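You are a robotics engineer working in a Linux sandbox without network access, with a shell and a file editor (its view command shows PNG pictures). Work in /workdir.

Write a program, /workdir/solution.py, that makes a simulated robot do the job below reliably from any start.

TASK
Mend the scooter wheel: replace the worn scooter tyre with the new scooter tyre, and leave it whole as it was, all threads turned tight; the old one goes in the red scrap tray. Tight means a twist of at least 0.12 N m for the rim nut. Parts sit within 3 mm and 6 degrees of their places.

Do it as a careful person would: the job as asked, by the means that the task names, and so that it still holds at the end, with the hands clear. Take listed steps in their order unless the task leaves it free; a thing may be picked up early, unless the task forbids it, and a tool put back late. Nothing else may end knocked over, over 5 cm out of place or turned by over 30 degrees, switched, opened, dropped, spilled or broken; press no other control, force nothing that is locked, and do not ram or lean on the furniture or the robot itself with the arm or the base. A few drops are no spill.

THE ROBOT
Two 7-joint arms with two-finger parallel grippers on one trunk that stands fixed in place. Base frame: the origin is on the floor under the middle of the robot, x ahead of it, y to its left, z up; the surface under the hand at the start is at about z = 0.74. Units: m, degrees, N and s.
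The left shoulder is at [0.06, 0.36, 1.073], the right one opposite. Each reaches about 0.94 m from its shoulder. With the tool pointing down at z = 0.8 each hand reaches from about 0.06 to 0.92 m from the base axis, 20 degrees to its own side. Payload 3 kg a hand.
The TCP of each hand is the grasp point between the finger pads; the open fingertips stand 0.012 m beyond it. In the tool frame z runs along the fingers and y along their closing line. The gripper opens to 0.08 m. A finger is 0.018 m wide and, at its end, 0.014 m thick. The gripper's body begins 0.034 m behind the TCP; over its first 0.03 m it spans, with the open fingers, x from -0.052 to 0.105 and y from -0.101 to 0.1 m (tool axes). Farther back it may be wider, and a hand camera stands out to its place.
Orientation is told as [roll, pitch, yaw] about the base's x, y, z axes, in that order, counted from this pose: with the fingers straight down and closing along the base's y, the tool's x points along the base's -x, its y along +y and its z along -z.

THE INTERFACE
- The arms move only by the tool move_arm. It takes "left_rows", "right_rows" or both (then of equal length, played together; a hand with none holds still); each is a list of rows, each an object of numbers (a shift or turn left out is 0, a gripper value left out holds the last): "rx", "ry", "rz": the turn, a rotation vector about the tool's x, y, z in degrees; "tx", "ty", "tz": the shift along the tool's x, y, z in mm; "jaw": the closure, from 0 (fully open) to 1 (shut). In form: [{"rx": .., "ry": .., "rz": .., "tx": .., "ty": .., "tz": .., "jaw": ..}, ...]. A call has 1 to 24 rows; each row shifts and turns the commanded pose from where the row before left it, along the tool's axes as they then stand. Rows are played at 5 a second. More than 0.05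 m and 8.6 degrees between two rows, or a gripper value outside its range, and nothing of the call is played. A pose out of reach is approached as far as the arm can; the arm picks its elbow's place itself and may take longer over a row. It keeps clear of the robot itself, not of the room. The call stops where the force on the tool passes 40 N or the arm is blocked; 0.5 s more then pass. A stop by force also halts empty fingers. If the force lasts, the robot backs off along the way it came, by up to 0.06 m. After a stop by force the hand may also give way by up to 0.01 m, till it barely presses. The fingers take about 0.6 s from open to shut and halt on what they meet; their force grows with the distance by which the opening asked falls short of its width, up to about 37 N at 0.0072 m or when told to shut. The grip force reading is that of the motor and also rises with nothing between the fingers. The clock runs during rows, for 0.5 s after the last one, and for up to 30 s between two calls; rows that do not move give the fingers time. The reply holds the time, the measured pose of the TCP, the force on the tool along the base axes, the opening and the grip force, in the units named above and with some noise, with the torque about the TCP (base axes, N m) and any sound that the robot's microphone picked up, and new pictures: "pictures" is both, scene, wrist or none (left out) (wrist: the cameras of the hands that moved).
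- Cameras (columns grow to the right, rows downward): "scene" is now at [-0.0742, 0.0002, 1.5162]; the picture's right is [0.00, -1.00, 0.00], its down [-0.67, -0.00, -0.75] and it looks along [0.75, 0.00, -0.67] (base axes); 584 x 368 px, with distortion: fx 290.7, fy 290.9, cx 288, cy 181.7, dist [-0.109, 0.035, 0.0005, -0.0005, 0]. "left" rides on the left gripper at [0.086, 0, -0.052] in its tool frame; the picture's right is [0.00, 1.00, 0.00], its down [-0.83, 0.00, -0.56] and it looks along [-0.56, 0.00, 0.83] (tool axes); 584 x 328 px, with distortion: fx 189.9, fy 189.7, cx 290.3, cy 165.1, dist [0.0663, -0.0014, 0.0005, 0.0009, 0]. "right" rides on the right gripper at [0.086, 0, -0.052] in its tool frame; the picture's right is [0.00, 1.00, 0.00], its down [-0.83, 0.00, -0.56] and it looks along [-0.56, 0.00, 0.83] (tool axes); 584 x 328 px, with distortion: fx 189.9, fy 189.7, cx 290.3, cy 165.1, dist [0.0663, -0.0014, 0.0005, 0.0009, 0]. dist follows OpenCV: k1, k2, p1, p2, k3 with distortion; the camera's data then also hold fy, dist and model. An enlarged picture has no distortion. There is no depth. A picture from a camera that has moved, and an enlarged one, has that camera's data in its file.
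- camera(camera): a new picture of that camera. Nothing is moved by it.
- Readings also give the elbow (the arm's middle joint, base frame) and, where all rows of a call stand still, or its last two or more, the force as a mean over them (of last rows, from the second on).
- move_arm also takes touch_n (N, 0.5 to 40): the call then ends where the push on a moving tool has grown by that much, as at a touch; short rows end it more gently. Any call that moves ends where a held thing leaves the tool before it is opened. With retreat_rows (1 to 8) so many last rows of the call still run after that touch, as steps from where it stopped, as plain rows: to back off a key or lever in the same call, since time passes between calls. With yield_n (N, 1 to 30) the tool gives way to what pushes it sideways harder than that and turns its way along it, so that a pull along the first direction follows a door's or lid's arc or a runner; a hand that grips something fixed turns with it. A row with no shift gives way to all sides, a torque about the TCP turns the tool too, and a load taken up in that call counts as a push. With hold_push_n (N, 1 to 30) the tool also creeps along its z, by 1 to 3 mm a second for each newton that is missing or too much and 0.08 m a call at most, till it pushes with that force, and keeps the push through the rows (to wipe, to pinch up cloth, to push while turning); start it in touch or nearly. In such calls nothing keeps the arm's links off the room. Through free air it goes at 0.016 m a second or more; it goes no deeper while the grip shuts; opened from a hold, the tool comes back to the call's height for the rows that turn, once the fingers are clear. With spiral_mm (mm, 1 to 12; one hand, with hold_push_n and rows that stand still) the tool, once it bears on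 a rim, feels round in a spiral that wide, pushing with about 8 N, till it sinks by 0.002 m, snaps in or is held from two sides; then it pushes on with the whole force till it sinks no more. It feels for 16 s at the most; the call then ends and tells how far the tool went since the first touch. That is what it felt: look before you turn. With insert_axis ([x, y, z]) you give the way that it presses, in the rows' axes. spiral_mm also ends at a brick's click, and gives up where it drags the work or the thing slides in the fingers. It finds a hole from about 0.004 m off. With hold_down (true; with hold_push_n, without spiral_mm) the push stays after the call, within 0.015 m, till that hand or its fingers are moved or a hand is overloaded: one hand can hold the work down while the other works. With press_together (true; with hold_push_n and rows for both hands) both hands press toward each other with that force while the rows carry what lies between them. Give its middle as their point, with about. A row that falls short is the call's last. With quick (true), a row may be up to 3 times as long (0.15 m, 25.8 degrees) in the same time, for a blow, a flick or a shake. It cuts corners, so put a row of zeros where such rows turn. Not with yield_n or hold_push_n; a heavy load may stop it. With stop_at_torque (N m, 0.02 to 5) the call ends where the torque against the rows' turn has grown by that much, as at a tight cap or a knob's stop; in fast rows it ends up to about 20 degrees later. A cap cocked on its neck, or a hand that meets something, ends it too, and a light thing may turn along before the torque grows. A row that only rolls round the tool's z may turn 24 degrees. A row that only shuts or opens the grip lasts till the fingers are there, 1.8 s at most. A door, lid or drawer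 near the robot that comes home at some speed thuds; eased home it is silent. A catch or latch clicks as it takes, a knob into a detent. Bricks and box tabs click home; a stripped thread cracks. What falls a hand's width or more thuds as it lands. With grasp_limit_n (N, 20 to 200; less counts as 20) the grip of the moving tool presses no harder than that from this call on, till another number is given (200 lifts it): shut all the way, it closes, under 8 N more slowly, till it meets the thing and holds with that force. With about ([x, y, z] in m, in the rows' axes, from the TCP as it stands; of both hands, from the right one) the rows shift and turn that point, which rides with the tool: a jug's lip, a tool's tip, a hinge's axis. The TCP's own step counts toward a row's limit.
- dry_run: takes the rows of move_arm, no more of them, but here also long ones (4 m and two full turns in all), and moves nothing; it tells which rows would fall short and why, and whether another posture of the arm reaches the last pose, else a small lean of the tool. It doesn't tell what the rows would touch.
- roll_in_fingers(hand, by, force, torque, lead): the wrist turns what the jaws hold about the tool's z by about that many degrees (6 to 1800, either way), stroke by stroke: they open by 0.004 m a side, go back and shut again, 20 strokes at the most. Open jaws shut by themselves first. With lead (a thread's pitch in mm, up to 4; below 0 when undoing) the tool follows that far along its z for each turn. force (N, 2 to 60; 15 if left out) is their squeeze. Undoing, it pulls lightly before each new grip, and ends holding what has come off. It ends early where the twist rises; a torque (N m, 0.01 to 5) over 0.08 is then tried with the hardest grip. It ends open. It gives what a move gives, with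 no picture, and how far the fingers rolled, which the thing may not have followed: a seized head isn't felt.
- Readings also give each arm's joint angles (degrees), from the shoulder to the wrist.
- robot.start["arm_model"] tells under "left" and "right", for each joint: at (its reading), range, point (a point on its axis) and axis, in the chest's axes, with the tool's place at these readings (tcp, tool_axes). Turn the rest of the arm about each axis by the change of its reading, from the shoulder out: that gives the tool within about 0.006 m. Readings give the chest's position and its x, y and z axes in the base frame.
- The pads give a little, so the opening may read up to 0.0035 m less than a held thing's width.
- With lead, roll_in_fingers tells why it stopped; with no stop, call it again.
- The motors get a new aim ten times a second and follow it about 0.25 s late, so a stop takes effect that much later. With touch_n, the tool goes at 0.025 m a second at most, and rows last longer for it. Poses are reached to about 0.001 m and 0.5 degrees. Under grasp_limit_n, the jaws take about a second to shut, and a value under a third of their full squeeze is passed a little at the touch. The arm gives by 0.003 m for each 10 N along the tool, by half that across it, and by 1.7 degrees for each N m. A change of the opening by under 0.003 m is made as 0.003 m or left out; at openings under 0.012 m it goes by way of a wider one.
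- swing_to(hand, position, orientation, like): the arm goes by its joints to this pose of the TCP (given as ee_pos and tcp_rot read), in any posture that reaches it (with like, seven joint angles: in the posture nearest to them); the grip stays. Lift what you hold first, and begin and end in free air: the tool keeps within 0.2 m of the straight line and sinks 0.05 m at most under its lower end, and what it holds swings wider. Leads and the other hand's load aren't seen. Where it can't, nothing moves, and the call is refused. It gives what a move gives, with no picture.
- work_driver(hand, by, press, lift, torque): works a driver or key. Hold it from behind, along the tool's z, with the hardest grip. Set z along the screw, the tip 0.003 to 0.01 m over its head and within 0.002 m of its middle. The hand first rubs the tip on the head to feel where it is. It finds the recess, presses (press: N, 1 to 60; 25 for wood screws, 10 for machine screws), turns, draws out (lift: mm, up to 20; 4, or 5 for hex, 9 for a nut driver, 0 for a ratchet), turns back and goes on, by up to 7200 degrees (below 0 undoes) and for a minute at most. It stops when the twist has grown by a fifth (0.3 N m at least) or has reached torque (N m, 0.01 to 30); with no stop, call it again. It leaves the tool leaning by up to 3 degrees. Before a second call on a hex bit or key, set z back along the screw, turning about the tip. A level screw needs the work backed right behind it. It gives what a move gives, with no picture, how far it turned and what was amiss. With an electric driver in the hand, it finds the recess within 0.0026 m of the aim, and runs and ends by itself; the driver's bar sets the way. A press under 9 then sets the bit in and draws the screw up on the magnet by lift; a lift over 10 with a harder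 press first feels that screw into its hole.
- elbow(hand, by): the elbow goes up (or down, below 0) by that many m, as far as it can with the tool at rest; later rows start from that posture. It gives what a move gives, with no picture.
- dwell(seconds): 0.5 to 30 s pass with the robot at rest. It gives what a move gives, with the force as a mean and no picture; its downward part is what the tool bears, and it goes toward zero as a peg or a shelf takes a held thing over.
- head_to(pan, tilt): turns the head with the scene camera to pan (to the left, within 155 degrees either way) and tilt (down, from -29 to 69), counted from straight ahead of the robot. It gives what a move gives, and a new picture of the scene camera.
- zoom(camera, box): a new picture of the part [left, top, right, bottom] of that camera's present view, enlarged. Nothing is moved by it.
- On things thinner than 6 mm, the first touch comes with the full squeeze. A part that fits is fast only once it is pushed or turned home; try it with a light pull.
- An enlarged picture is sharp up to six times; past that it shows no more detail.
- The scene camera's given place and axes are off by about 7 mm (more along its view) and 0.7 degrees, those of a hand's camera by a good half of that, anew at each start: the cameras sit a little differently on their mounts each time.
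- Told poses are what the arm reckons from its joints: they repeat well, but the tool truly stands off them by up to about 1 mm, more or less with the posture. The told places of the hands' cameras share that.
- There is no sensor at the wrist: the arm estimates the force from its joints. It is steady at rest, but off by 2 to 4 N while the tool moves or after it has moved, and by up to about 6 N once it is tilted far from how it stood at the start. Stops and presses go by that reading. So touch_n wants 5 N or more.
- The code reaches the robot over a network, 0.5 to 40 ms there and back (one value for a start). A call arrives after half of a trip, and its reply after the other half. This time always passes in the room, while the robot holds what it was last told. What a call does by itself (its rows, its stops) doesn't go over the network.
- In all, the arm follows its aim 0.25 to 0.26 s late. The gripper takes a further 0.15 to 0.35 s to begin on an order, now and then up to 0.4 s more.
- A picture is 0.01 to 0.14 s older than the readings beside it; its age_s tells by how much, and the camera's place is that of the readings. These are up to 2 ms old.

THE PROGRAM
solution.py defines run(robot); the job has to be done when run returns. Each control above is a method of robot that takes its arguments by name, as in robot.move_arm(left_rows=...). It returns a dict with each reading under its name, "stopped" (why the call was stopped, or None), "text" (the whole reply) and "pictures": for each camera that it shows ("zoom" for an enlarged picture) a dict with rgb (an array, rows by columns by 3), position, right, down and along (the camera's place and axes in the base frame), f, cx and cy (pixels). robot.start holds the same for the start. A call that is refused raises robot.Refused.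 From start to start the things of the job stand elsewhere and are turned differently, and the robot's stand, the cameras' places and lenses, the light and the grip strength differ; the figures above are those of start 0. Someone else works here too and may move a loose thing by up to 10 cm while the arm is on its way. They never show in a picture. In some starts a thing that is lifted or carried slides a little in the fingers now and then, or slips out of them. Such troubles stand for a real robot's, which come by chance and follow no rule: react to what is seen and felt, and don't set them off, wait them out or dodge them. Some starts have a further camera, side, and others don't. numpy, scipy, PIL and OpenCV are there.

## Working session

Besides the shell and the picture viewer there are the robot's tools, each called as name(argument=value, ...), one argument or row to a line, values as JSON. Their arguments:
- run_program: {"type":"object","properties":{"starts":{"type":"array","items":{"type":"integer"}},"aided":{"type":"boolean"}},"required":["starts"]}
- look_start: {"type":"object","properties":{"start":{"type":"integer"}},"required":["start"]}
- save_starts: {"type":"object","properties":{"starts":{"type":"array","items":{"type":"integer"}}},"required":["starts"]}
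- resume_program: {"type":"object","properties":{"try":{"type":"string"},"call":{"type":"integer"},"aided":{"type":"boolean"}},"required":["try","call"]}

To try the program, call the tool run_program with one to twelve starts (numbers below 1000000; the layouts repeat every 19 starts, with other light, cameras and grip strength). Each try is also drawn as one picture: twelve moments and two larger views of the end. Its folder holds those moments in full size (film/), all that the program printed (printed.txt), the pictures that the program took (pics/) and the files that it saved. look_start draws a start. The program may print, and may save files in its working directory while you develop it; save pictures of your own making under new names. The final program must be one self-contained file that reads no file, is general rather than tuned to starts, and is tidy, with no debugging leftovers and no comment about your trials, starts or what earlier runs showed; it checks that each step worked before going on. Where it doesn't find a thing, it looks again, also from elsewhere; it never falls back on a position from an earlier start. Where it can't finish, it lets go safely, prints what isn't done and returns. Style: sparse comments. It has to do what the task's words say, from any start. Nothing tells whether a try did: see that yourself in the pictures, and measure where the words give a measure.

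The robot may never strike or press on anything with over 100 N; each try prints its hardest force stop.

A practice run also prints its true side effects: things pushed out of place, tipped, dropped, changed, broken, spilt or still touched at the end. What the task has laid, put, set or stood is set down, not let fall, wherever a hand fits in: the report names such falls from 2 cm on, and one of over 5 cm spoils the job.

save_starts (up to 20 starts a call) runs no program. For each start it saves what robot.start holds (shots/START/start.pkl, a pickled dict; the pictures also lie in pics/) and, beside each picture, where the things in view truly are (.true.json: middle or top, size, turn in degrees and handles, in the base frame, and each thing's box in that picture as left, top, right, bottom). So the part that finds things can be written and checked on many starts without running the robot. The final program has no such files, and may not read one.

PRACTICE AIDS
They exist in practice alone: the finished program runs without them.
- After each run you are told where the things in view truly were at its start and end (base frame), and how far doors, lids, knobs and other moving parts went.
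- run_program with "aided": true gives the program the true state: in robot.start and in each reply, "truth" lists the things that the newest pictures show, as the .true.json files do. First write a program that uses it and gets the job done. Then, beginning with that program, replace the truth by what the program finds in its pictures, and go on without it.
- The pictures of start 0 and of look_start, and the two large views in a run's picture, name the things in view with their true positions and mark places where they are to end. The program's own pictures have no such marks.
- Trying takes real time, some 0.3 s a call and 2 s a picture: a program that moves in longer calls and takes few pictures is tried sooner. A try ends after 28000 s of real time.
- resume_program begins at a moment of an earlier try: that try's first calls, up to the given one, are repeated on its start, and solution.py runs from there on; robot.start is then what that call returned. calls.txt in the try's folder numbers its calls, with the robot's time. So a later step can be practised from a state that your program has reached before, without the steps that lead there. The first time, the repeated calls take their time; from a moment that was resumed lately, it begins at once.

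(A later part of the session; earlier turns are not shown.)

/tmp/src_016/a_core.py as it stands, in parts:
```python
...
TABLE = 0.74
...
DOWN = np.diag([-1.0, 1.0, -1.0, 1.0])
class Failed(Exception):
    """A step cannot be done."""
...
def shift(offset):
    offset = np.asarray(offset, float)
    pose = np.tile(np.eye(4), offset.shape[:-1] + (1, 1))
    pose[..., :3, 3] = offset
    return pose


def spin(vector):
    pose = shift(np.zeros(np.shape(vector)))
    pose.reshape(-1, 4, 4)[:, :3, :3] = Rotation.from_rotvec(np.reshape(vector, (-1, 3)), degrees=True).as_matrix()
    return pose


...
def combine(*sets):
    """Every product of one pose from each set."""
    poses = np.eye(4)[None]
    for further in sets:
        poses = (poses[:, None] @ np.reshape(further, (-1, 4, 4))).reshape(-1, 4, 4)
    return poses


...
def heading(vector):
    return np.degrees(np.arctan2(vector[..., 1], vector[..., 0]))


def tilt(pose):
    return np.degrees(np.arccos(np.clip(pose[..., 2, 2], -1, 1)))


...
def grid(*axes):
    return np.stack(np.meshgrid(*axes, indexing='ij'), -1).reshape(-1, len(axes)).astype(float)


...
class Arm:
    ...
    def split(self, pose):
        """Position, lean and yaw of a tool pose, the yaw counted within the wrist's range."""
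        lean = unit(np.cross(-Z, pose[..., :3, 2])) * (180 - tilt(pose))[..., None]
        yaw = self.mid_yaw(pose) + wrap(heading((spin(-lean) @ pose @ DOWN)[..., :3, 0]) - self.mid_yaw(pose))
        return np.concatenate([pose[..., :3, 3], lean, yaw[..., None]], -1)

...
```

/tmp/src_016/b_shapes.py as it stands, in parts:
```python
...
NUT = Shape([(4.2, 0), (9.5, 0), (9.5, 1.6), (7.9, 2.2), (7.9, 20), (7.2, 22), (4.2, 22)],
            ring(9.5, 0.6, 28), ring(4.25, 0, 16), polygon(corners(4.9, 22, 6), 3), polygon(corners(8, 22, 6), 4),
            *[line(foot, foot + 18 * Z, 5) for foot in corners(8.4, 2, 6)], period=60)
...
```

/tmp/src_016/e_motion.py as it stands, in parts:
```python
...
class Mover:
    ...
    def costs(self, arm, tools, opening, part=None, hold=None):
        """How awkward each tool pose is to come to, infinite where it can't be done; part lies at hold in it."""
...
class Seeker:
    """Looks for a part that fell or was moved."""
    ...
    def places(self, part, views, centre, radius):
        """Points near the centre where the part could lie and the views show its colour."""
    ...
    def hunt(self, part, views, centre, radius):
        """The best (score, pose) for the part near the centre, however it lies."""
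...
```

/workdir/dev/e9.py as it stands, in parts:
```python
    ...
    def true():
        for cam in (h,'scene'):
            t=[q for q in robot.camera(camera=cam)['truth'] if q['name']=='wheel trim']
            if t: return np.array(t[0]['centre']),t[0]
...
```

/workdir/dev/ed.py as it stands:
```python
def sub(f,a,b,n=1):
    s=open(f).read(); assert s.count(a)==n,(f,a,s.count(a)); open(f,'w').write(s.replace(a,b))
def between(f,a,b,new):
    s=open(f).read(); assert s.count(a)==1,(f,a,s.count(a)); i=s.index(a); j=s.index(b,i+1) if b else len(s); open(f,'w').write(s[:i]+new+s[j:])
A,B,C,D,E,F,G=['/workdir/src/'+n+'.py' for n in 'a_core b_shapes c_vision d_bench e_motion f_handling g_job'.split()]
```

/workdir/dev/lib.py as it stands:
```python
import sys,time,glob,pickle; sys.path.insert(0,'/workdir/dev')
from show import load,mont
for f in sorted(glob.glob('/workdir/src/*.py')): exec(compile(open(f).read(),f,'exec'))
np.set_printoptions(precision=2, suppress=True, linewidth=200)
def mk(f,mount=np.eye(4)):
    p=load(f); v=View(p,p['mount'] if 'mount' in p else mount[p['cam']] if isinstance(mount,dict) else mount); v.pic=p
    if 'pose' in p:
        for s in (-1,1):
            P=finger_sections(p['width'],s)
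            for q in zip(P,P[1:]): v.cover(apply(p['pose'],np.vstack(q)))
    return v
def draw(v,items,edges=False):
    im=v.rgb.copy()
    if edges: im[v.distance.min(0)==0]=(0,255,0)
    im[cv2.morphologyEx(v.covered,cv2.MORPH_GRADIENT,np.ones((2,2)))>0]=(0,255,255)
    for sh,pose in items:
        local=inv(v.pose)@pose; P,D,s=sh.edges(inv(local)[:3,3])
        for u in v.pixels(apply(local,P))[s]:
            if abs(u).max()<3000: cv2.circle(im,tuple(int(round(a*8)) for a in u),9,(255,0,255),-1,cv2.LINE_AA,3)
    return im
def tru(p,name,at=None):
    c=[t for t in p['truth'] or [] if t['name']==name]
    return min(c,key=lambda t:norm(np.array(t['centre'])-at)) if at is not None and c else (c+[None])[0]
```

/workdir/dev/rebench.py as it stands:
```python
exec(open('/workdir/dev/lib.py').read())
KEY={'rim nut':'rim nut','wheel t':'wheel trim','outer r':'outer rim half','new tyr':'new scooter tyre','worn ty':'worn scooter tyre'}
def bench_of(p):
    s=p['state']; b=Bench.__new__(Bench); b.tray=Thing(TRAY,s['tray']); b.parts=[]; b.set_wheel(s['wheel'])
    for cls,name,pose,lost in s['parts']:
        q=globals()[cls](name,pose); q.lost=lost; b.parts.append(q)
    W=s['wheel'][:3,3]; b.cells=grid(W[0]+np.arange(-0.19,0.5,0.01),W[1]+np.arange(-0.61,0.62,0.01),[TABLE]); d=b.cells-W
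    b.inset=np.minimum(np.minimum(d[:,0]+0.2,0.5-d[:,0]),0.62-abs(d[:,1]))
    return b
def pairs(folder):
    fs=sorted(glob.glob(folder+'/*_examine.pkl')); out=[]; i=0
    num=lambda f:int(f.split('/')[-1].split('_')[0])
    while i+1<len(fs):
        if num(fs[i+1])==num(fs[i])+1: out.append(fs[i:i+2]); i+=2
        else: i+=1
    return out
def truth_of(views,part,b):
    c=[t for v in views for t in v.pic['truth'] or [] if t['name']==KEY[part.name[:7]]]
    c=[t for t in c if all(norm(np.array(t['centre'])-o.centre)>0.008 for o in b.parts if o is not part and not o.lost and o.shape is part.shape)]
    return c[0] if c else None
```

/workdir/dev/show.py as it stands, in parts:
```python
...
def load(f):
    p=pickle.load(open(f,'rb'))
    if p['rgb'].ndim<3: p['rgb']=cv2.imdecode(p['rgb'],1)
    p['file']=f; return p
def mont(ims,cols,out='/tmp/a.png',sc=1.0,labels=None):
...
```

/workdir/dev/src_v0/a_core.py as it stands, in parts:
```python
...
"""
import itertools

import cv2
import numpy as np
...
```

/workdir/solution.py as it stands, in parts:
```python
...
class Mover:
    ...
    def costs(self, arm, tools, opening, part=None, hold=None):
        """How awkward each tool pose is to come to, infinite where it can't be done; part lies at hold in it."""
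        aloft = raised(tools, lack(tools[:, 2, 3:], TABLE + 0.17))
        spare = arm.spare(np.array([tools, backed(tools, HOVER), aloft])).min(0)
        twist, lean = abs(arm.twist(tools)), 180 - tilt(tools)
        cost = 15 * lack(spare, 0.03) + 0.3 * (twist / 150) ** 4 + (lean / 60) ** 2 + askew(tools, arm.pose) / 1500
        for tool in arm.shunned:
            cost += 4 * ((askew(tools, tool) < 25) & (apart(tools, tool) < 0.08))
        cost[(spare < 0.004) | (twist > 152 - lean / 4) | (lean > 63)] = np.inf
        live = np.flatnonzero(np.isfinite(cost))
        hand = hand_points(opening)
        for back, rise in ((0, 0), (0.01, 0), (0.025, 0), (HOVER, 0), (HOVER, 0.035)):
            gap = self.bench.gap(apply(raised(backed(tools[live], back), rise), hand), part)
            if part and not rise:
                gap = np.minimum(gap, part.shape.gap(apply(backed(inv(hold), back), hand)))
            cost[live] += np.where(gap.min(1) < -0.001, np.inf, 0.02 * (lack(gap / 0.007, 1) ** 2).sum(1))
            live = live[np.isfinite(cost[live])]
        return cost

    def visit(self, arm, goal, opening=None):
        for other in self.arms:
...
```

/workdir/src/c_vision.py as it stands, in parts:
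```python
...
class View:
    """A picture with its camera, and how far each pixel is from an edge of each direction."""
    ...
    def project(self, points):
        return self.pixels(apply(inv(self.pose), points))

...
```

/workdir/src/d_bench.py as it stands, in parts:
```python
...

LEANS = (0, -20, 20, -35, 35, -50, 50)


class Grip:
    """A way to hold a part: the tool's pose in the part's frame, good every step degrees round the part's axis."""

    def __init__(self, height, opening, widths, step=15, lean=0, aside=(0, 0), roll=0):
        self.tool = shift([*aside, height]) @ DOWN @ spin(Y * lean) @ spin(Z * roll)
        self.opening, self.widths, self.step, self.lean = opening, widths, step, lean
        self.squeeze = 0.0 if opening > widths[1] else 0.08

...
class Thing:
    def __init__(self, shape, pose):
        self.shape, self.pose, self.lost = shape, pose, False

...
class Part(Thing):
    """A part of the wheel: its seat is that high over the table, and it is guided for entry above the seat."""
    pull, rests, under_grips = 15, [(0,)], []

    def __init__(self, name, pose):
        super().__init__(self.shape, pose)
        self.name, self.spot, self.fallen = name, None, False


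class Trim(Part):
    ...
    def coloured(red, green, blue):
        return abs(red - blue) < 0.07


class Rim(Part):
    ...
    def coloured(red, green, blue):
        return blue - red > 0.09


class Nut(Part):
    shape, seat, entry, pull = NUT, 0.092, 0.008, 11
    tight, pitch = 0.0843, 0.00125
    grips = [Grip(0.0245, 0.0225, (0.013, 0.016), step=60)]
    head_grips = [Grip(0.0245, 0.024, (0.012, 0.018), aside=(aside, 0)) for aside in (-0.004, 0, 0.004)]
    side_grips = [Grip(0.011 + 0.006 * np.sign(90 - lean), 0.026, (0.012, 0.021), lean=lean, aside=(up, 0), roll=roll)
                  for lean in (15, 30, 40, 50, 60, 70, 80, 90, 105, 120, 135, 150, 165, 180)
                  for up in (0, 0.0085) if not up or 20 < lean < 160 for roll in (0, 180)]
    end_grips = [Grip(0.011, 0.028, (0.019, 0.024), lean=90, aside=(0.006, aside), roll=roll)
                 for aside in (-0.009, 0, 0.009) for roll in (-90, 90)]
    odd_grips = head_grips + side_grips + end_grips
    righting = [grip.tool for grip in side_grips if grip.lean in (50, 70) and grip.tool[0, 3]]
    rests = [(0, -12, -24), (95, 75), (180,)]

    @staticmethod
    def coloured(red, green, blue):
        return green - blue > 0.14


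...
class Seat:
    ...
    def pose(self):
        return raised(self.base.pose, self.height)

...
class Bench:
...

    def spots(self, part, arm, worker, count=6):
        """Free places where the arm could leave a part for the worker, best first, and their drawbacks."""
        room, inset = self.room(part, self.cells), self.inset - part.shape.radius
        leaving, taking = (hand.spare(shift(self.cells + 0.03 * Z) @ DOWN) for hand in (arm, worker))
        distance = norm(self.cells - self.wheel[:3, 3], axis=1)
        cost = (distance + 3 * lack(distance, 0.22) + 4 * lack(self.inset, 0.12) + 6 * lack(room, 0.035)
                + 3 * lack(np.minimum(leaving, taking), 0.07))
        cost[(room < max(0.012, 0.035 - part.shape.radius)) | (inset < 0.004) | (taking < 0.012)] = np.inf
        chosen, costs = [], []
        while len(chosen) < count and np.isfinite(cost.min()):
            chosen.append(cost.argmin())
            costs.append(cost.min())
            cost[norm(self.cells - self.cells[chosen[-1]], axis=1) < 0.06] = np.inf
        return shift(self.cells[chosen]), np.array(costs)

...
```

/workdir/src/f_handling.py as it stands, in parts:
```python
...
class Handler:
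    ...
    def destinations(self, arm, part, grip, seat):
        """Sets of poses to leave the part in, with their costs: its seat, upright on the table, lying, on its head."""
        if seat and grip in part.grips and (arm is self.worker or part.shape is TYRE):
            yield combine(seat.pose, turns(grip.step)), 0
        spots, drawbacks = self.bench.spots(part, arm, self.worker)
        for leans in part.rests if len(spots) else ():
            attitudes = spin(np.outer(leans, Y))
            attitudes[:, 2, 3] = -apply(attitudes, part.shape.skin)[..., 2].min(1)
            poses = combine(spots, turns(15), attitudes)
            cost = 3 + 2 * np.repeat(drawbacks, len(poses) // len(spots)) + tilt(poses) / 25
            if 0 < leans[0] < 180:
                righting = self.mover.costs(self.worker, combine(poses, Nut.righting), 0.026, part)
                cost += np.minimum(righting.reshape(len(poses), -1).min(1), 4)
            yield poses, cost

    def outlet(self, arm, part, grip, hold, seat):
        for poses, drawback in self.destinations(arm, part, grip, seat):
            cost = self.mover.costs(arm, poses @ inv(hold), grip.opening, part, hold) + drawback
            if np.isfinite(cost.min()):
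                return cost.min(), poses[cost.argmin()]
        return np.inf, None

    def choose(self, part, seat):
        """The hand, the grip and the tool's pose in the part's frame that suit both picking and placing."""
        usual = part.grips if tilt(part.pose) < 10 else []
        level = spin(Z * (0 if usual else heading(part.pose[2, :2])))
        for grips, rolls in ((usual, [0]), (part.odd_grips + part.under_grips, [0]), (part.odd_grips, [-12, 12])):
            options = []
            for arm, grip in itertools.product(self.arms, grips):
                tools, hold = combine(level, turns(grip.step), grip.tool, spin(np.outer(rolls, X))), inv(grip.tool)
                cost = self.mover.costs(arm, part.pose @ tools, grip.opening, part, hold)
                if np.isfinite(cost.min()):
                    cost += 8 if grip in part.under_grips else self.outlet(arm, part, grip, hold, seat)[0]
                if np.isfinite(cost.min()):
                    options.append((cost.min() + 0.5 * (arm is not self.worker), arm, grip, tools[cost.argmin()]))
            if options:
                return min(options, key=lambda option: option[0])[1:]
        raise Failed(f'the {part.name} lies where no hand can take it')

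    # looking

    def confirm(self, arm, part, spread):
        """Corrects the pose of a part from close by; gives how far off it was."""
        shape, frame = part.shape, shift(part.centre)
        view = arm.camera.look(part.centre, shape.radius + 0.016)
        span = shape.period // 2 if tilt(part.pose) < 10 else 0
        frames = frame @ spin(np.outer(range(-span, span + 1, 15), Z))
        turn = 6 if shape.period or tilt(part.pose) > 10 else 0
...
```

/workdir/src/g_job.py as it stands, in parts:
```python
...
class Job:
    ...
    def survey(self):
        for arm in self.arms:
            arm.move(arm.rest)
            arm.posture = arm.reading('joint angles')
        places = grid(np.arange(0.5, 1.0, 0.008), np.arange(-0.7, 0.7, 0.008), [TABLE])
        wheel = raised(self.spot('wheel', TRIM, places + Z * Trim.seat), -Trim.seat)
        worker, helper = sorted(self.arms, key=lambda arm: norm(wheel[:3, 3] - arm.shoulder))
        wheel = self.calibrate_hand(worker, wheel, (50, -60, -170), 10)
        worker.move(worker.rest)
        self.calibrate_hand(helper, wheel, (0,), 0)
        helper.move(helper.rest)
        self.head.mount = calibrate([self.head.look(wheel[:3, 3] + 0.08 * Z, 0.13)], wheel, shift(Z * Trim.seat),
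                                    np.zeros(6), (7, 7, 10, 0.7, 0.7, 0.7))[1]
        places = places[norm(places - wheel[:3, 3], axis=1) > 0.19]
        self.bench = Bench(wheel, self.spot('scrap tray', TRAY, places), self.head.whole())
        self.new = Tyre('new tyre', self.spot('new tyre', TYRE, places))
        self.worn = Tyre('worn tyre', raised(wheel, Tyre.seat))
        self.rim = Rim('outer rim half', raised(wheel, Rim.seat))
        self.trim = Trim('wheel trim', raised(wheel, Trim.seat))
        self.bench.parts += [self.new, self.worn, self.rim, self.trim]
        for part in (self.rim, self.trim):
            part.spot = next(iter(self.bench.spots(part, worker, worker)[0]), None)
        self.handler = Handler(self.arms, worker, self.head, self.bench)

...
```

```bash
cd /workdir && python3 - <<'EOF'
exec(open('dev/ed.py').read())
sub(D,"rests = [(0, -12, -24), (95, 75), (180,)]","rests = [(0, 12, 24), (95, 75, 120), (180,)]")
sub(F,"attitudes = spin(np.outer(leans, Y))","attitudes = spin(np.outer(leans, -Y))")
EOF
(OMP_NUM_THREADS=1 python3 dev/mc.py plate 40 > /tmp/o1 2>&1 &  OMP_NUM_THREADS=1 python3 dev/mc.py table 50 > /tmp/o2 2>&1; wait); cat /tmp/o1 /tmp/o2
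```

```text
['side', 'side', 'side', 'side', 'side'] r 58 az 42 axis-radial -60 room -50
['side', 'side', 'side', 'side', 'side'] r 49 az -8 axis-radial -5 room -59
['side', 'side', 'side', 'side', 'side'] r 42 az 15 axis-radial 175 room -67
['side', 'side', 'side', 'side', 'side'] r 63 az -59 axis-radial 18 room -45
['side', 'side', 'side', 'side', 'side'] r 41 az 66 axis-radial -126 room -68
['NOGRIP'] r 33 az -72 axis-radial -165 room -75
['NOGRIP'] r 36 az 106 axis-radial 8 room -73
['NOGRIP'] r 28 az -79 axis-radial -175 room -80
['side', 'side', 'side', 'side', 'side'] r 44 az 106 axis-radial 163 room -65
['NOGRIP'] r 31 az -75 axis-radial -67 room -78
['NOGRIP'] r 34 az -176 axis-radial -21 room -75
['side', 'side', 'side', 'side', 'side'] r 61 az 24 axis-radial 9 room -48
['NOGRIP'] r 33 az 14 axis-radial 10 room -76
plate Counter({'side': 16, 'end side': 8, 'side side side side side': 7, 'NOGRIP': 6, 'side side': 2, 'side side side': 1}) 148s
['NOGRIP'] r 141 az 54 axis-radial -65 room 24
['NOGRIP'] r 213 az 51 axis-radial -116 room 45
['NOGRIP'] r 130 az -1 axis-radial -126 room 21
['NOGRIP'] r 231 az -124 axis-radial -148 room -54
['NOGRIP'] r 162 az 42 axis-radial 32 room 8
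['NOGRIP'] r 105 az -10 axis-radial 155 room -3
['NOGRIP'] r 218 az 70 axis-radial 71 room 4
['NOGRIP'] r 157 az -17 axis-radial 90 room 31
['NOGRIP'] r 90 az 103 axis-radial -103 room -19
['NOGRIP'] r 180 az 48 axis-radial 32 room 23
['NOGRIP'] r 160 az -79 axis-radial -64 room 42
['NOGRIP'] r 93 az -17 axis-radial -149 room -15
['NOGRIP'] r 245 az 58 axis-radial 126 room 20
['NOGRIP'] r 146 az 46 axis-radial -29 room 31
['NOGRIP'] r 227 az -127 axis-radial -15 room -60
['side', 'side', 'side', 'side', 'side'] r 152 az -113 axis-radial 169 room 44
['NOGRIP'] r 108 az 83 axis-radial 66 room -1
['side', 'side', 'side', 'side', 'side'] r 238 az 111 axis-radial -104 room 29
['NOGRIP'] r 109 az -19 axis-radial -70 room 1
['NOGRIP'] r 102 az 163 axis-radial -130 room -7
table Counter({'NOGRIP': 18, 'end side': 15, 'side': 11, 'side side': 4, 'side side side side side': 2}) 123s
```

```bash
cd /workdir && python3 - <<'EOF'
exec(open('dev/ed.py').read())
between(D,"    def __init__(self, height, opening","        self.opening, self.widths",'''    def __init__(self, height, opening, widths, step=15, lean=0, aside=0.0, then=np.eye(4)):
        self.tool = shift([aside, 0, height]) @ DOWN @ spin(Y * lean) @ then
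''')
between(D,"    head_grips =","    righting =",'''    head_grips = [Grip(0.0245, 0.024, (0.012, 0.018), aside=aside) for aside in (-0.004, 0, 0.004)]
    side_grips = [Grip(0.011 + 0.006 * np.sign(90 - lean), 0.026, (0.012, 0.021), 15, lean, aside, then)
                  for lean in (15, 30, 40, 50, 60, 70, 80, 90, 105, 120, 135, 150, 165, 180)
                  for aside in (0, 0.0085) if not aside or 20 < lean < 160 for then in turns(180)]
    odd_grips = head_grips + side_grips
    skew_grips = [Grip(0.011, 0.006 + abs(turn[:2, 0]) @ (0.019, 0.022), (0.012, 0.03), 360, 90, 0,
                       turn @ spin(Y * lean) @ shift([slide, 0, -0.007]))
                  for turn in turns(15) for lean in (-45, -25, 0, 25) for slide in (-0.011, -0.005, 0, 0.005, 0.011)]
''')
sub(D,"    pull, rests, under_grips = 15, [(0,)], []\n","    pull, rests, under_grips, skew_grips = 15, [(0,)], [], []\n")
between(F,"        for grips, rolls in ((usual","    # looking",'''        options = []
        for grips, rolls in ((usual, [0]), (part.odd_grips + part.under_grips, [0]), (part.skew_grips, [-10, 0, 10]),
                             (part.odd_grips + part.under_grips, [-12, 12])):
            for cost, arm, grip, tool in sorted(self.picks(part, grips, rolls), key=itemgetter(0))[:20]:
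                cost += 8 if grip in part.under_grips else self.outlet(arm, part, grip, inv(grip.tool), seat)[0]
                options.append((cost, arm, grip, tool))
            best = min(options, key=itemgetter(0), default=[np.inf])
            if best[0] < 11:
                break
        if best[0] == np.inf:
            raise Failed(f'the {part.name} lies where no hand can take it')
        return best[1:]

''')
sub(F,"        level = spin(Z * (0 if usual else heading(part.pose[2, :2])))\n","")
sub(F,"    def choose(self",'''    def picks(self, part, grips, rolls):
        level = spin(Z * (heading(part.pose[2, :2]) if tilt(part.pose) >= 10 else 0))
        for arm, grip in itertools.product(self.arms, grips):
            tools = combine(level, turns(grip.step), grip.tool, spin(np.outer(rolls, X)))
            cost = self.mover.costs(arm, part.pose @ tools, grip.opening, part, inv(grip.tool))
            if np.isfinite(cost.min()):
                yield cost.min() + 0.5 * (arm is not self.worker), arm, grip, tools[cost.argmin()]

    def choose(self''')
sub(A,"import itertools\n","import itertools\nfrom operator import itemgetter\n")
sub(E,'''            live = live[np.isfinite(cost[live])]
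''','''            live = live[np.isfinite(cost[live])]
            if not len(live):
                break
''')
sub('dev/mc.py',"nut.end_grips","nut.skew_grips")
sub('dev/mc.py',"print(story,","print(story,h.bench.wheel[:2,3],(nut.pose-h.bench.wheel)[:2,3],grip.lean,")
EOF
(OMP_NUM_THREADS=1 python3 dev/mc.py plate 40 > /tmp/o1 2>&1 &  OMP_NUM_THREADS=1 python3 dev/mc.py table 50 > /tmp/o2 2>&1; wait); cat /tmp/o1 /tmp/o2
```

```text
['side', 'side', 'side', 'side', 'side'] [0.74 0.08] [-0.07  0.21] 90 r 58 az 42 axis-radial -60 room -50
['end', 'side', 'side', 'side', 'side'] [0.79 0.13] [0.   0.22] 90 r 49 az -8 axis-radial -5 room -59
['side', 'side', 'side', 'side', 'side'] [0.79 0.13] [0.   0.22] 90 r 42 az 15 axis-radial 175 room -67
['side', 'side', 'side', 'side', 'side'] [0.79 0.13] [-0.08  0.21] 105 r 63 az -59 axis-radial 18 room -45
['side', 'side', 'side', 'side', 'side'] [0.74 0.03] [-0.08  0.38] 90 r 41 az 66 axis-radial -126 room -68
['NOGRIP'] [ 0.74 -0.02] [ 0.01 -0.04] 40 r 28 az -79 axis-radial -175 room -80
['end', 'side', 'side', 'side', 'side'] [0.74 0.08] [-0.07  0.21] 90 r 36 az -3 axis-radial 76 room -73
['side', 'side', 'side', 'side', 'side'] [0.79 0.13] [0.   0.22] 90 r 44 az 106 axis-radial 163 room -65
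['end', 'side', 'side', 'side', 'side'] [ 0.74 -0.07] [-0.08 -0.17] 90 r 44 az 13 axis-radial 17 room -64
['side', 'side', 'side', 'side', 'side'] [0.79 0.13] [0.   0.22] 90 r 61 az 24 axis-radial 9 room -48
['end', 'side', 'side', 'side', 'side'] [0.74 0.08] [-0.07  0.21] 90 r 33 az 14 axis-radial 10 room -76
plate Counter({'side': 16, 'end side': 10, 'side side side side side': 6, 'end side side side side': 4, 'side side': 2, 'end end side': 1, 'NOGRIP': 1}) 151s
['NOGRIP'] [ 0.74 -0.07] [ 0.   -0.09] 50 r 98 az -95 axis-radial -71 room -11
['end', 'side', 'side', 'side', 'side'] [ 0.74 -0.07] [-0.08 -0.17] 90 r 137 az 159 axis-radial -111 room 29
['NOGRIP'] [ 0.74 -0.07] [0.07 0.12] 70 r 141 az 54 axis-radial -65 room 24
['NOGRIP'] [0.79 0.13] [0.13 0.17] 70 r 213 az 51 axis-radial -116 room 45
['end', 'side', 'side', 'side', 'side'] [0.79 0.13] [-0.08  0.21] 105 r 216 az 67 axis-radial -138 room 46
['NOGRIP'] [ 0.74 -0.07] [0.14 0.01] 105 r 130 az -1 axis-radial -126 room 21
['NOGRIP'] [0.79 0.13] [ 0.07 -0.18] 70 r 187 az -69 axis-radial -168 room 25
['NOGRIP'] [0.74 0.08] [0.12 0.1 ] 70 r 162 az 42 axis-radial 32 room 8
['NOGRIP'] [0.79 0.13] [-0.1   0.01] 70 r 102 az 170 axis-radial -93 room -7
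['NOGRIP'] [0.79 0.13] [ 0.11 -0.03] 80 r 105 az -10 axis-radial 155 room -3
['NOGRIP'] [0.79 0.13] [ 0.15 -0.06] 50 r 157 az -17 axis-radial 90 room 31
['NOGRIP'] [ 0.74 -0.07] [-0.03  0.09] 80 r 90 az 103 axis-radial -103 room -19
['NOGRIP'] [ 0.74 -0.07] [0.12 0.12] 70 r 180 az 48 axis-radial 32 room 23
['NOGRIP'] [0.74 0.03] [ 0.1  -0.02] 60 r 93 az -17 axis-radial -149 room -15
['NOGRIP'] [0.74 0.03] [0.09 0.1 ] 70 r 146 az 46 axis-radial -29 room 31
['NOGRIP'] [ 0.74 -0.02] [-0.13 -0.18] 80 r 227 az -127 axis-radial -15 room -60
['side', 'side', 'side', 'side', 'side'] [0.74 0.03] [-0.08  0.2 ] 105 r 152 az -113 axis-radial 169 room 44
['side', 'side', 'side', 'side', 'side'] [0.74 0.03] [-0.08  0.2 ] 105 r 238 az 111 axis-radial -104 room 29
['NOGRIP'] [0.74 0.03] [ 0.1  -0.02] 105 r 109 az -19 axis-radial -70 room 1
['NOGRIP'] [ 0.74 -0.07] [-0.11  0.02] 70 r 102 az 163 axis-radial -130 room -7
table Counter({'NOGRIP': 16, 'end side': 15, 'side': 11, 'side side': 4, 'end side side side side': 2, 'side side side side side': 2}) 138s
```

```bash
cd /workdir && python3 - <<'EOF'
exec(open('dev/ed.py').read())
sub(F,"self.bench.spots(part, arm, self.worker)","self.bench.spots(part, arm, self.worker, 6 if grip in part.grips else 16)")
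sub(F,"min(1), 4)","min(1), 8)")
sub(D,"def spots(self, part, arm, worker, count=6):","def spots(self, part, arm, worker, count):")
sub(G,"self.bench.spots(part, worker, worker)","self.bench.spots(part, worker, worker, 1)")
sub('dev/mc.py',"if 'NOGRIP' in story or len(story)>3:","if len(story)>3 or 'NOGRIP' in story[1:]:")
EOF
(OMP_NUM_THREADS=1 python3 dev/mc.py plate 40 > /tmp/o1 2>&1 &  OMP_NUM_THREADS=1 python3 dev/mc.py head 16 > /tmp/o2 2>&1; OMP_NUM_THREADS=1 python3 dev/mc.py stand 30 >> /tmp/o2 2>&1; wait); cat /tmp/o1 /tmp/o2
```

```text
['side', 'side', 'side', 'side', 'side'] [0.74 0.08] [-0.07  0.21] 90 r 58 az 42 axis-radial -60 room -50
['end', 'side', 'side', 'side', 'side'] [0.79 0.13] [0.   0.22] 90 r 49 az -8 axis-radial -5 room -59
['side', 'side', 'side', 'side', 'side'] [0.79 0.13] [0.   0.22] 90 r 42 az 15 axis-radial 175 room -67
['side', 'side', 'side', 'side', 'side'] [0.79 0.13] [-0.08  0.21] 105 r 63 az -59 axis-radial 18 room -45
['side', 'side', 'side', 'side', 'side'] [0.74 0.03] [-0.08  0.38] 90 r 41 az 66 axis-radial -126 room -68
['end', 'side', 'side', 'side', 'side'] [0.74 0.08] [-0.07  0.21] 90 r 36 az -3 axis-radial 76 room -73
['side', 'side', 'side', 'side', 'side'] [0.79 0.13] [0.   0.22] 90 r 44 az 106 axis-radial 163 room -65
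['end', 'side', 'side', 'side', 'side'] [ 0.74 -0.07] [-0.08 -0.17] 90 r 44 az 13 axis-radial 17 room -64
['side', 'side', 'side', 'side', 'side'] [0.79 0.13] [0.   0.22] 90 r 61 az 24 axis-radial 9 room -48
['end', 'side', 'side', 'side', 'side'] [0.74 0.08] [-0.07  0.21] 90 r 33 az 14 axis-radial 10 room -76
plate Counter({'side': 16, 'end side': 10, 'side side side side side': 6, 'end side side side side': 4, 'side side': 2, 'end end side': 1, 'NOGRIP': 1}) 354s
['side', 'side', 'side', 'side', 'side'] [ 0.74 -0.07] [-0.08 -0.17] 90 r 95 az -89 axis-radial -78 room -14
head Counter({'side side': 12, 'NOGRIP': 3, 'side side side side side': 1}) 138s
stand Counter({'side': 22, 'NOGRIP': 8}) 29s
```

```bash
cd /workdir && cat > /tmp/t4.py <<'EOF'
__name__='x'
exec(open('/workdir/dev/mc.py').read())
h=handler_of('runs/016_start44/019_confirm.pkl'); nut=[p for p in h.bench.parts if p.shape is NUT][0]; a=h.worker
g=[g for g in Nut.side_grips if g.lean==90 and g.tool[0,3]][0]
c,nut.pose=h.outlet(a,nut,g,inv(g.tool),None); print(c,nut.centre,heading(nut.pose[:3,2]),tilt(nut.pose))
for cost,arm,grip,tool in sorted(h.picks(nut,nut.odd_grips,[0]),key=itemgetter(0)):
    t=time.time(); c,p=h.outlet(arm,nut,grip,inv(grip.tool),None); print(arm.name,grip.lean,grip.tool[0,3],'x up %.2f'%(nut.pose@tool)[2,0],'%.2f %.2f'%(cost,c),p is not None and round(tilt(p)),'%.2fs'%(time.time()-t))
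print([ (round(tilt(t)),np.round(h.mover.costs(a,(nut.pose@t)[None],0.026,nut),2)) for t in Nut.righting])
EOF
python3 /tmp/t4.py
```

```text
6.564614179591274 [0.66 0.29 0.75] 180.0 75.0
left 80 0.0085 x up 0.09 0.03 5.46 24 0.02s
left 70 0.0085 x up -0.09 0.03 5.09 24 0.03s
left 60 0.0085 x up -0.26 0.10 4.74 12 0.05s
left 90 0.0085 x up 0.26 0.11 6.56 75 0.35s
left 50 0.0085 x up -0.42 0.22 4.37 0 0.07s
left 80 0.0085 x up -0.09 0.30 6.49 75 0.38s
left 70 0.0085 x up 0.09 0.30 6.49 75 0.36s
left 60 0.0085 x up 0.26 0.36 4.86 24 0.05s
left 105 0.0085 x up 0.50 0.38 6.83 75 0.34s
left 40 0.0085 x up -0.57 0.43 4.04 0 0.08s
left 80 0.0 x up 0.09 0.44 5.52 24 0.02s
left 70 0.0 x up -0.09 0.45 5.09 24 0.03s
left 50 0.0085 x up 0.42 0.48 4.63 24 0.05s
left 60 0.0 x up -0.26 0.49 4.77 12 0.05s
left 40 0.0085 x up 0.57 0.64 4.19 12 0.07s
left 80 0.0 x up -0.09 0.72 6.90 75 0.31s
left 70 0.0 x up 0.09 0.72 6.90 75 0.31s
left 60 0.0 x up 0.26 0.75 7.01 75 0.30s
left 30 0.0085 x up 0.71 0.86 3.81 0 0.09s
[(130, array([0.19])), (130, array([0.45])), (110, array([0.01])), (110, array([0.29]))]
```

```bash
cd /workdir && python3 - <<'EOF'
exec(open('dev/ed.py').read())
sub(D,"rests = [(0, 12, 24), (95, 75, 120), (180,)]","rests = [(0, 12, 24), (LYING,), (70, 120), (180,)]")
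sub(D,"LEANS = (0, -20, 20, -35, 35, -50, 50)\n","LEANS = (0, -20, 20, -35, 35, -50, 50)\nLYING = 95\n")
sub(F,"if 0 < leans[0] < 180:","if LYING in leans:")
sub(F,"6 if grip in part.grips else 16","6 if grip in part.grips else 10")
sub('dev/mc.py',"if len(story)>3 or 'NOGRIP' in story[1:]:","if len(story)>3 or 'NOGRIP' in story[where!='stand':]:")
EOF
(OMP_NUM_THREADS=1 python3 dev/mc.py plate 50 > /tmp/o1 2>&1 &  OMP_NUM_THREADS=1 python3 dev/mc.py head 16 > /tmp/o2 2>&1; OMP_NUM_THREADS=1 python3 dev/mc.py stand 60 >> /tmp/o2 2>&1; wait); cat /tmp/o1 /tmp/o2
```

```text
plate Counter({'end side': 24, 'side': 17, 'side side': 8, 'NOGRIP': 1}) 120s
head Counter({'side side side': 13, 'NOGRIP': 3}) 49s
['NOGRIP'] [ 0.74 -0.07] [0.07 0.12] 30 r 137 az 58 axis-radial -58 room 19
['NOGRIP'] [0.79 0.13] [ 0.11 -0.18] 0 r 212 az -59 axis-radial 59 room 18
['NOGRIP'] [0.79 0.13] [ 0.05 -0.09] 0 r 101 az -63 axis-radial 63 room -8
['NOGRIP'] [0.79 0.13] [ 0.07 -0.18] 0 r 197 az -68 axis-radial 68 room 17
['NOGRIP'] [0.79 0.13] [ 0.12 -0.  ] 0 r 123 az -1 axis-radial 1 room 15
['NOGRIP'] [0.74 0.08] [0.12 0.1 ] 0 r 153 az 40 axis-radial -40 room 16
['NOGRIP'] [0.79 0.13] [ 0.11 -0.03] 0 r 115 az -13 axis-radial 13 room 7
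['NOGRIP'] [0.79 0.13] [ 0.15 -0.06] 0 r 157 az -21 axis-radial 21 room 34
['NOGRIP'] [ 0.74 -0.07] [-0.03  0.09] 15 r 93 az 109 axis-radial -109 room -16
['NOGRIP'] [ 0.74 -0.07] [0.12 0.12] 0 r 171 az 46 axis-radial -46 room 31
['NOGRIP'] [0.74 0.03] [ 0.1  -0.02] 0 r 103 az -13 axis-radial 13 room -6
['NOGRIP'] [0.74 0.08] [0.14 0.21] 30 r 252 az 56 axis-radial -56 room 26
['NOGRIP'] [0.74 0.03] [0.09 0.1 ] 30 r 137 az 48 axis-radial -48 room 22
['NOGRIP'] [0.74 0.03] [ 0.13 -0.11] 0 r 169 az -42 axis-radial 42 room 54
['NOGRIP'] [ 0.74 -0.02] [0.08 0.06] 0 r 101 az 33 axis-radial -33 room -8
['NOGRIP'] [0.79 0.13] [0.1  0.11] 0 r 147 az 48 axis-radial -48 room 32
['NOGRIP'] [ 0.74 -0.07] [0.14 0.08] 0 r 161 az 30 axis-radial -30 room 40
['NOGRIP'] [0.74 0.03] [0.09 0.04] 0 r 94 az 24 axis-radial -24 room -14
['NOGRIP'] [0.79 0.13] [ 0.09 -0.14] 15 r 168 az -59 axis-radial 59 room 56
['NOGRIP'] [0.79 0.13] [0.1  0.03] 0 r 101 az 19 axis-radial -19 room -7
['NOGRIP'] [ 0.74 -0.07] [0.14 0.05] 0 r 152 az 21 axis-radial -21 room 38
['NOGRIP'] [0.79 0.13] [ 0.11 -0.2 ] 30 r 227 az -61 axis-radial 61 room 3
stand Counter({'side': 38, 'NOGRIP': 22}) 51s
```

```bash
cd /workdir && cat > /tmp/t5.py <<'EOF'
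exec(open('/workdir/dev/rebench.py').read())
ims=[];L=[]
for n in range(19):
    s=pickle.load(open(f'shots/{n}/start.pkl','rb')); import json
    T=json.load(open(glob.glob(f'shots/{n}/pics/*scene*.true.json')[0])); T=T if isinstance(T,list) else T.get('things',T)
    W=np.array([t for t in T if 'worn' in t['name'] or 'trim' in t['name']][0]['centre']); v=View(s['pictures']['scene'],np.eye(4))
    P=grid(W[0]+np.arange(0.5,-0.3,-0.004),W[1]+np.arange(0.7,-0.7,-0.004),[TABLE]).reshape(200,-1,3)
    im=cv2.remap(v.rgb,v.project(P).astype(np.float32),None,cv2.INTER_LINEAR)
    px=lambda x,y:(int((0.7-y)/.004),int((0.5-x)/.004)); cv2.rectangle(im,px(0.19,0.36),px(0.6,-0.3),(255,0,255),1); cv2.circle(im,px(0,0),25,(0,255,0),1); ims.append(im); L.append(str(n))
mont(ims,4,labels=L)
EOF
python3 /tmp/t5.py
```

```text
(no output)
```

View /tmp/a.png

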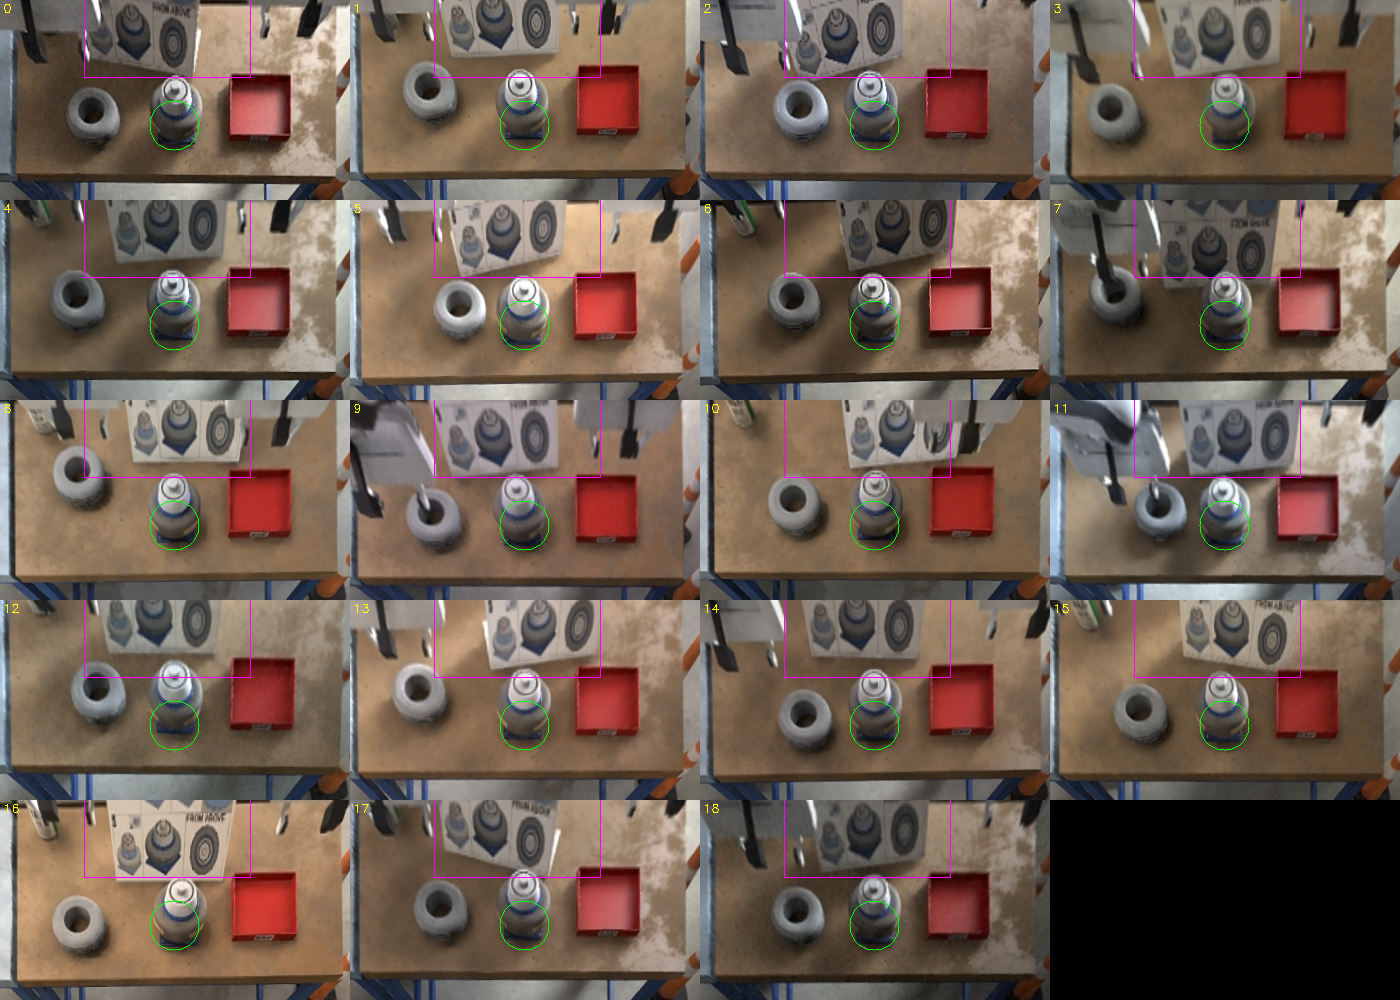

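```bash
cd /workdir && cat > /tmp/t6.py <<'EOF'
exec(open('/workdir/dev/rebench.py').read())
ims=[];L=[]
for s,n in ((58,264),(58,268),(58,252),(73,111),(59,49),(57,36)):
    V=[mk(f'runs/018_start{s}/{i:03d}_examine.pkl') for i in (n-1,n)]; b=bench_of(V[0].pic); part=[p for p in b.parts if p.lost][-1]; S=Seeker(None,b); t=truth_of(V,part,b)
    P=S.places(part,V,V[0].pic['centre'],0.045)[0]; sc,pose=S.hunt(part,V,V[0].pic['centre'],0.045)
    print(s,n,len(P),'nearest %.1f'%(1000*norm(P-t['centre'],axis=1).min()),'centre off',1000*(V[0].pic['centre']-t['centre']),'%.2f'%sc,round(tilt(pose)),t['tilt'])
    for v in V:
        im=draw(v,[(NUT,pose)]); m=Nut.coloured(*cv2.split(v.tint)); im[m,1]=160; ims.append(im); L.append(f'{s} {n}')
mont(ims,4,sc=.62,labels=L)
EOF
python3 /tmp/t6.py
```

```text
58 264 384 nearest 1.6 centre off [ -7.25 -12.32   0.25] 0.82 93 92
58 268 375 nearest 1.6 centre off [  1.04 -18.63  -2.66] 0.78 93 92
58 252 473 nearest 1.7 centre off [-12.92  14.    20.48] 0.73 93 92
73 111 343 nearest 1.7 centre off [1.35 0.4  1.28] 0.61 86 96
59 49 481 nearest 1.2 centre off [ 2.83 10.82 -7.96] 0.62 1 0
57 36 448 nearest 1.3 centre off [ 0.79  0.1  -0.94] 0.49 91 96
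```

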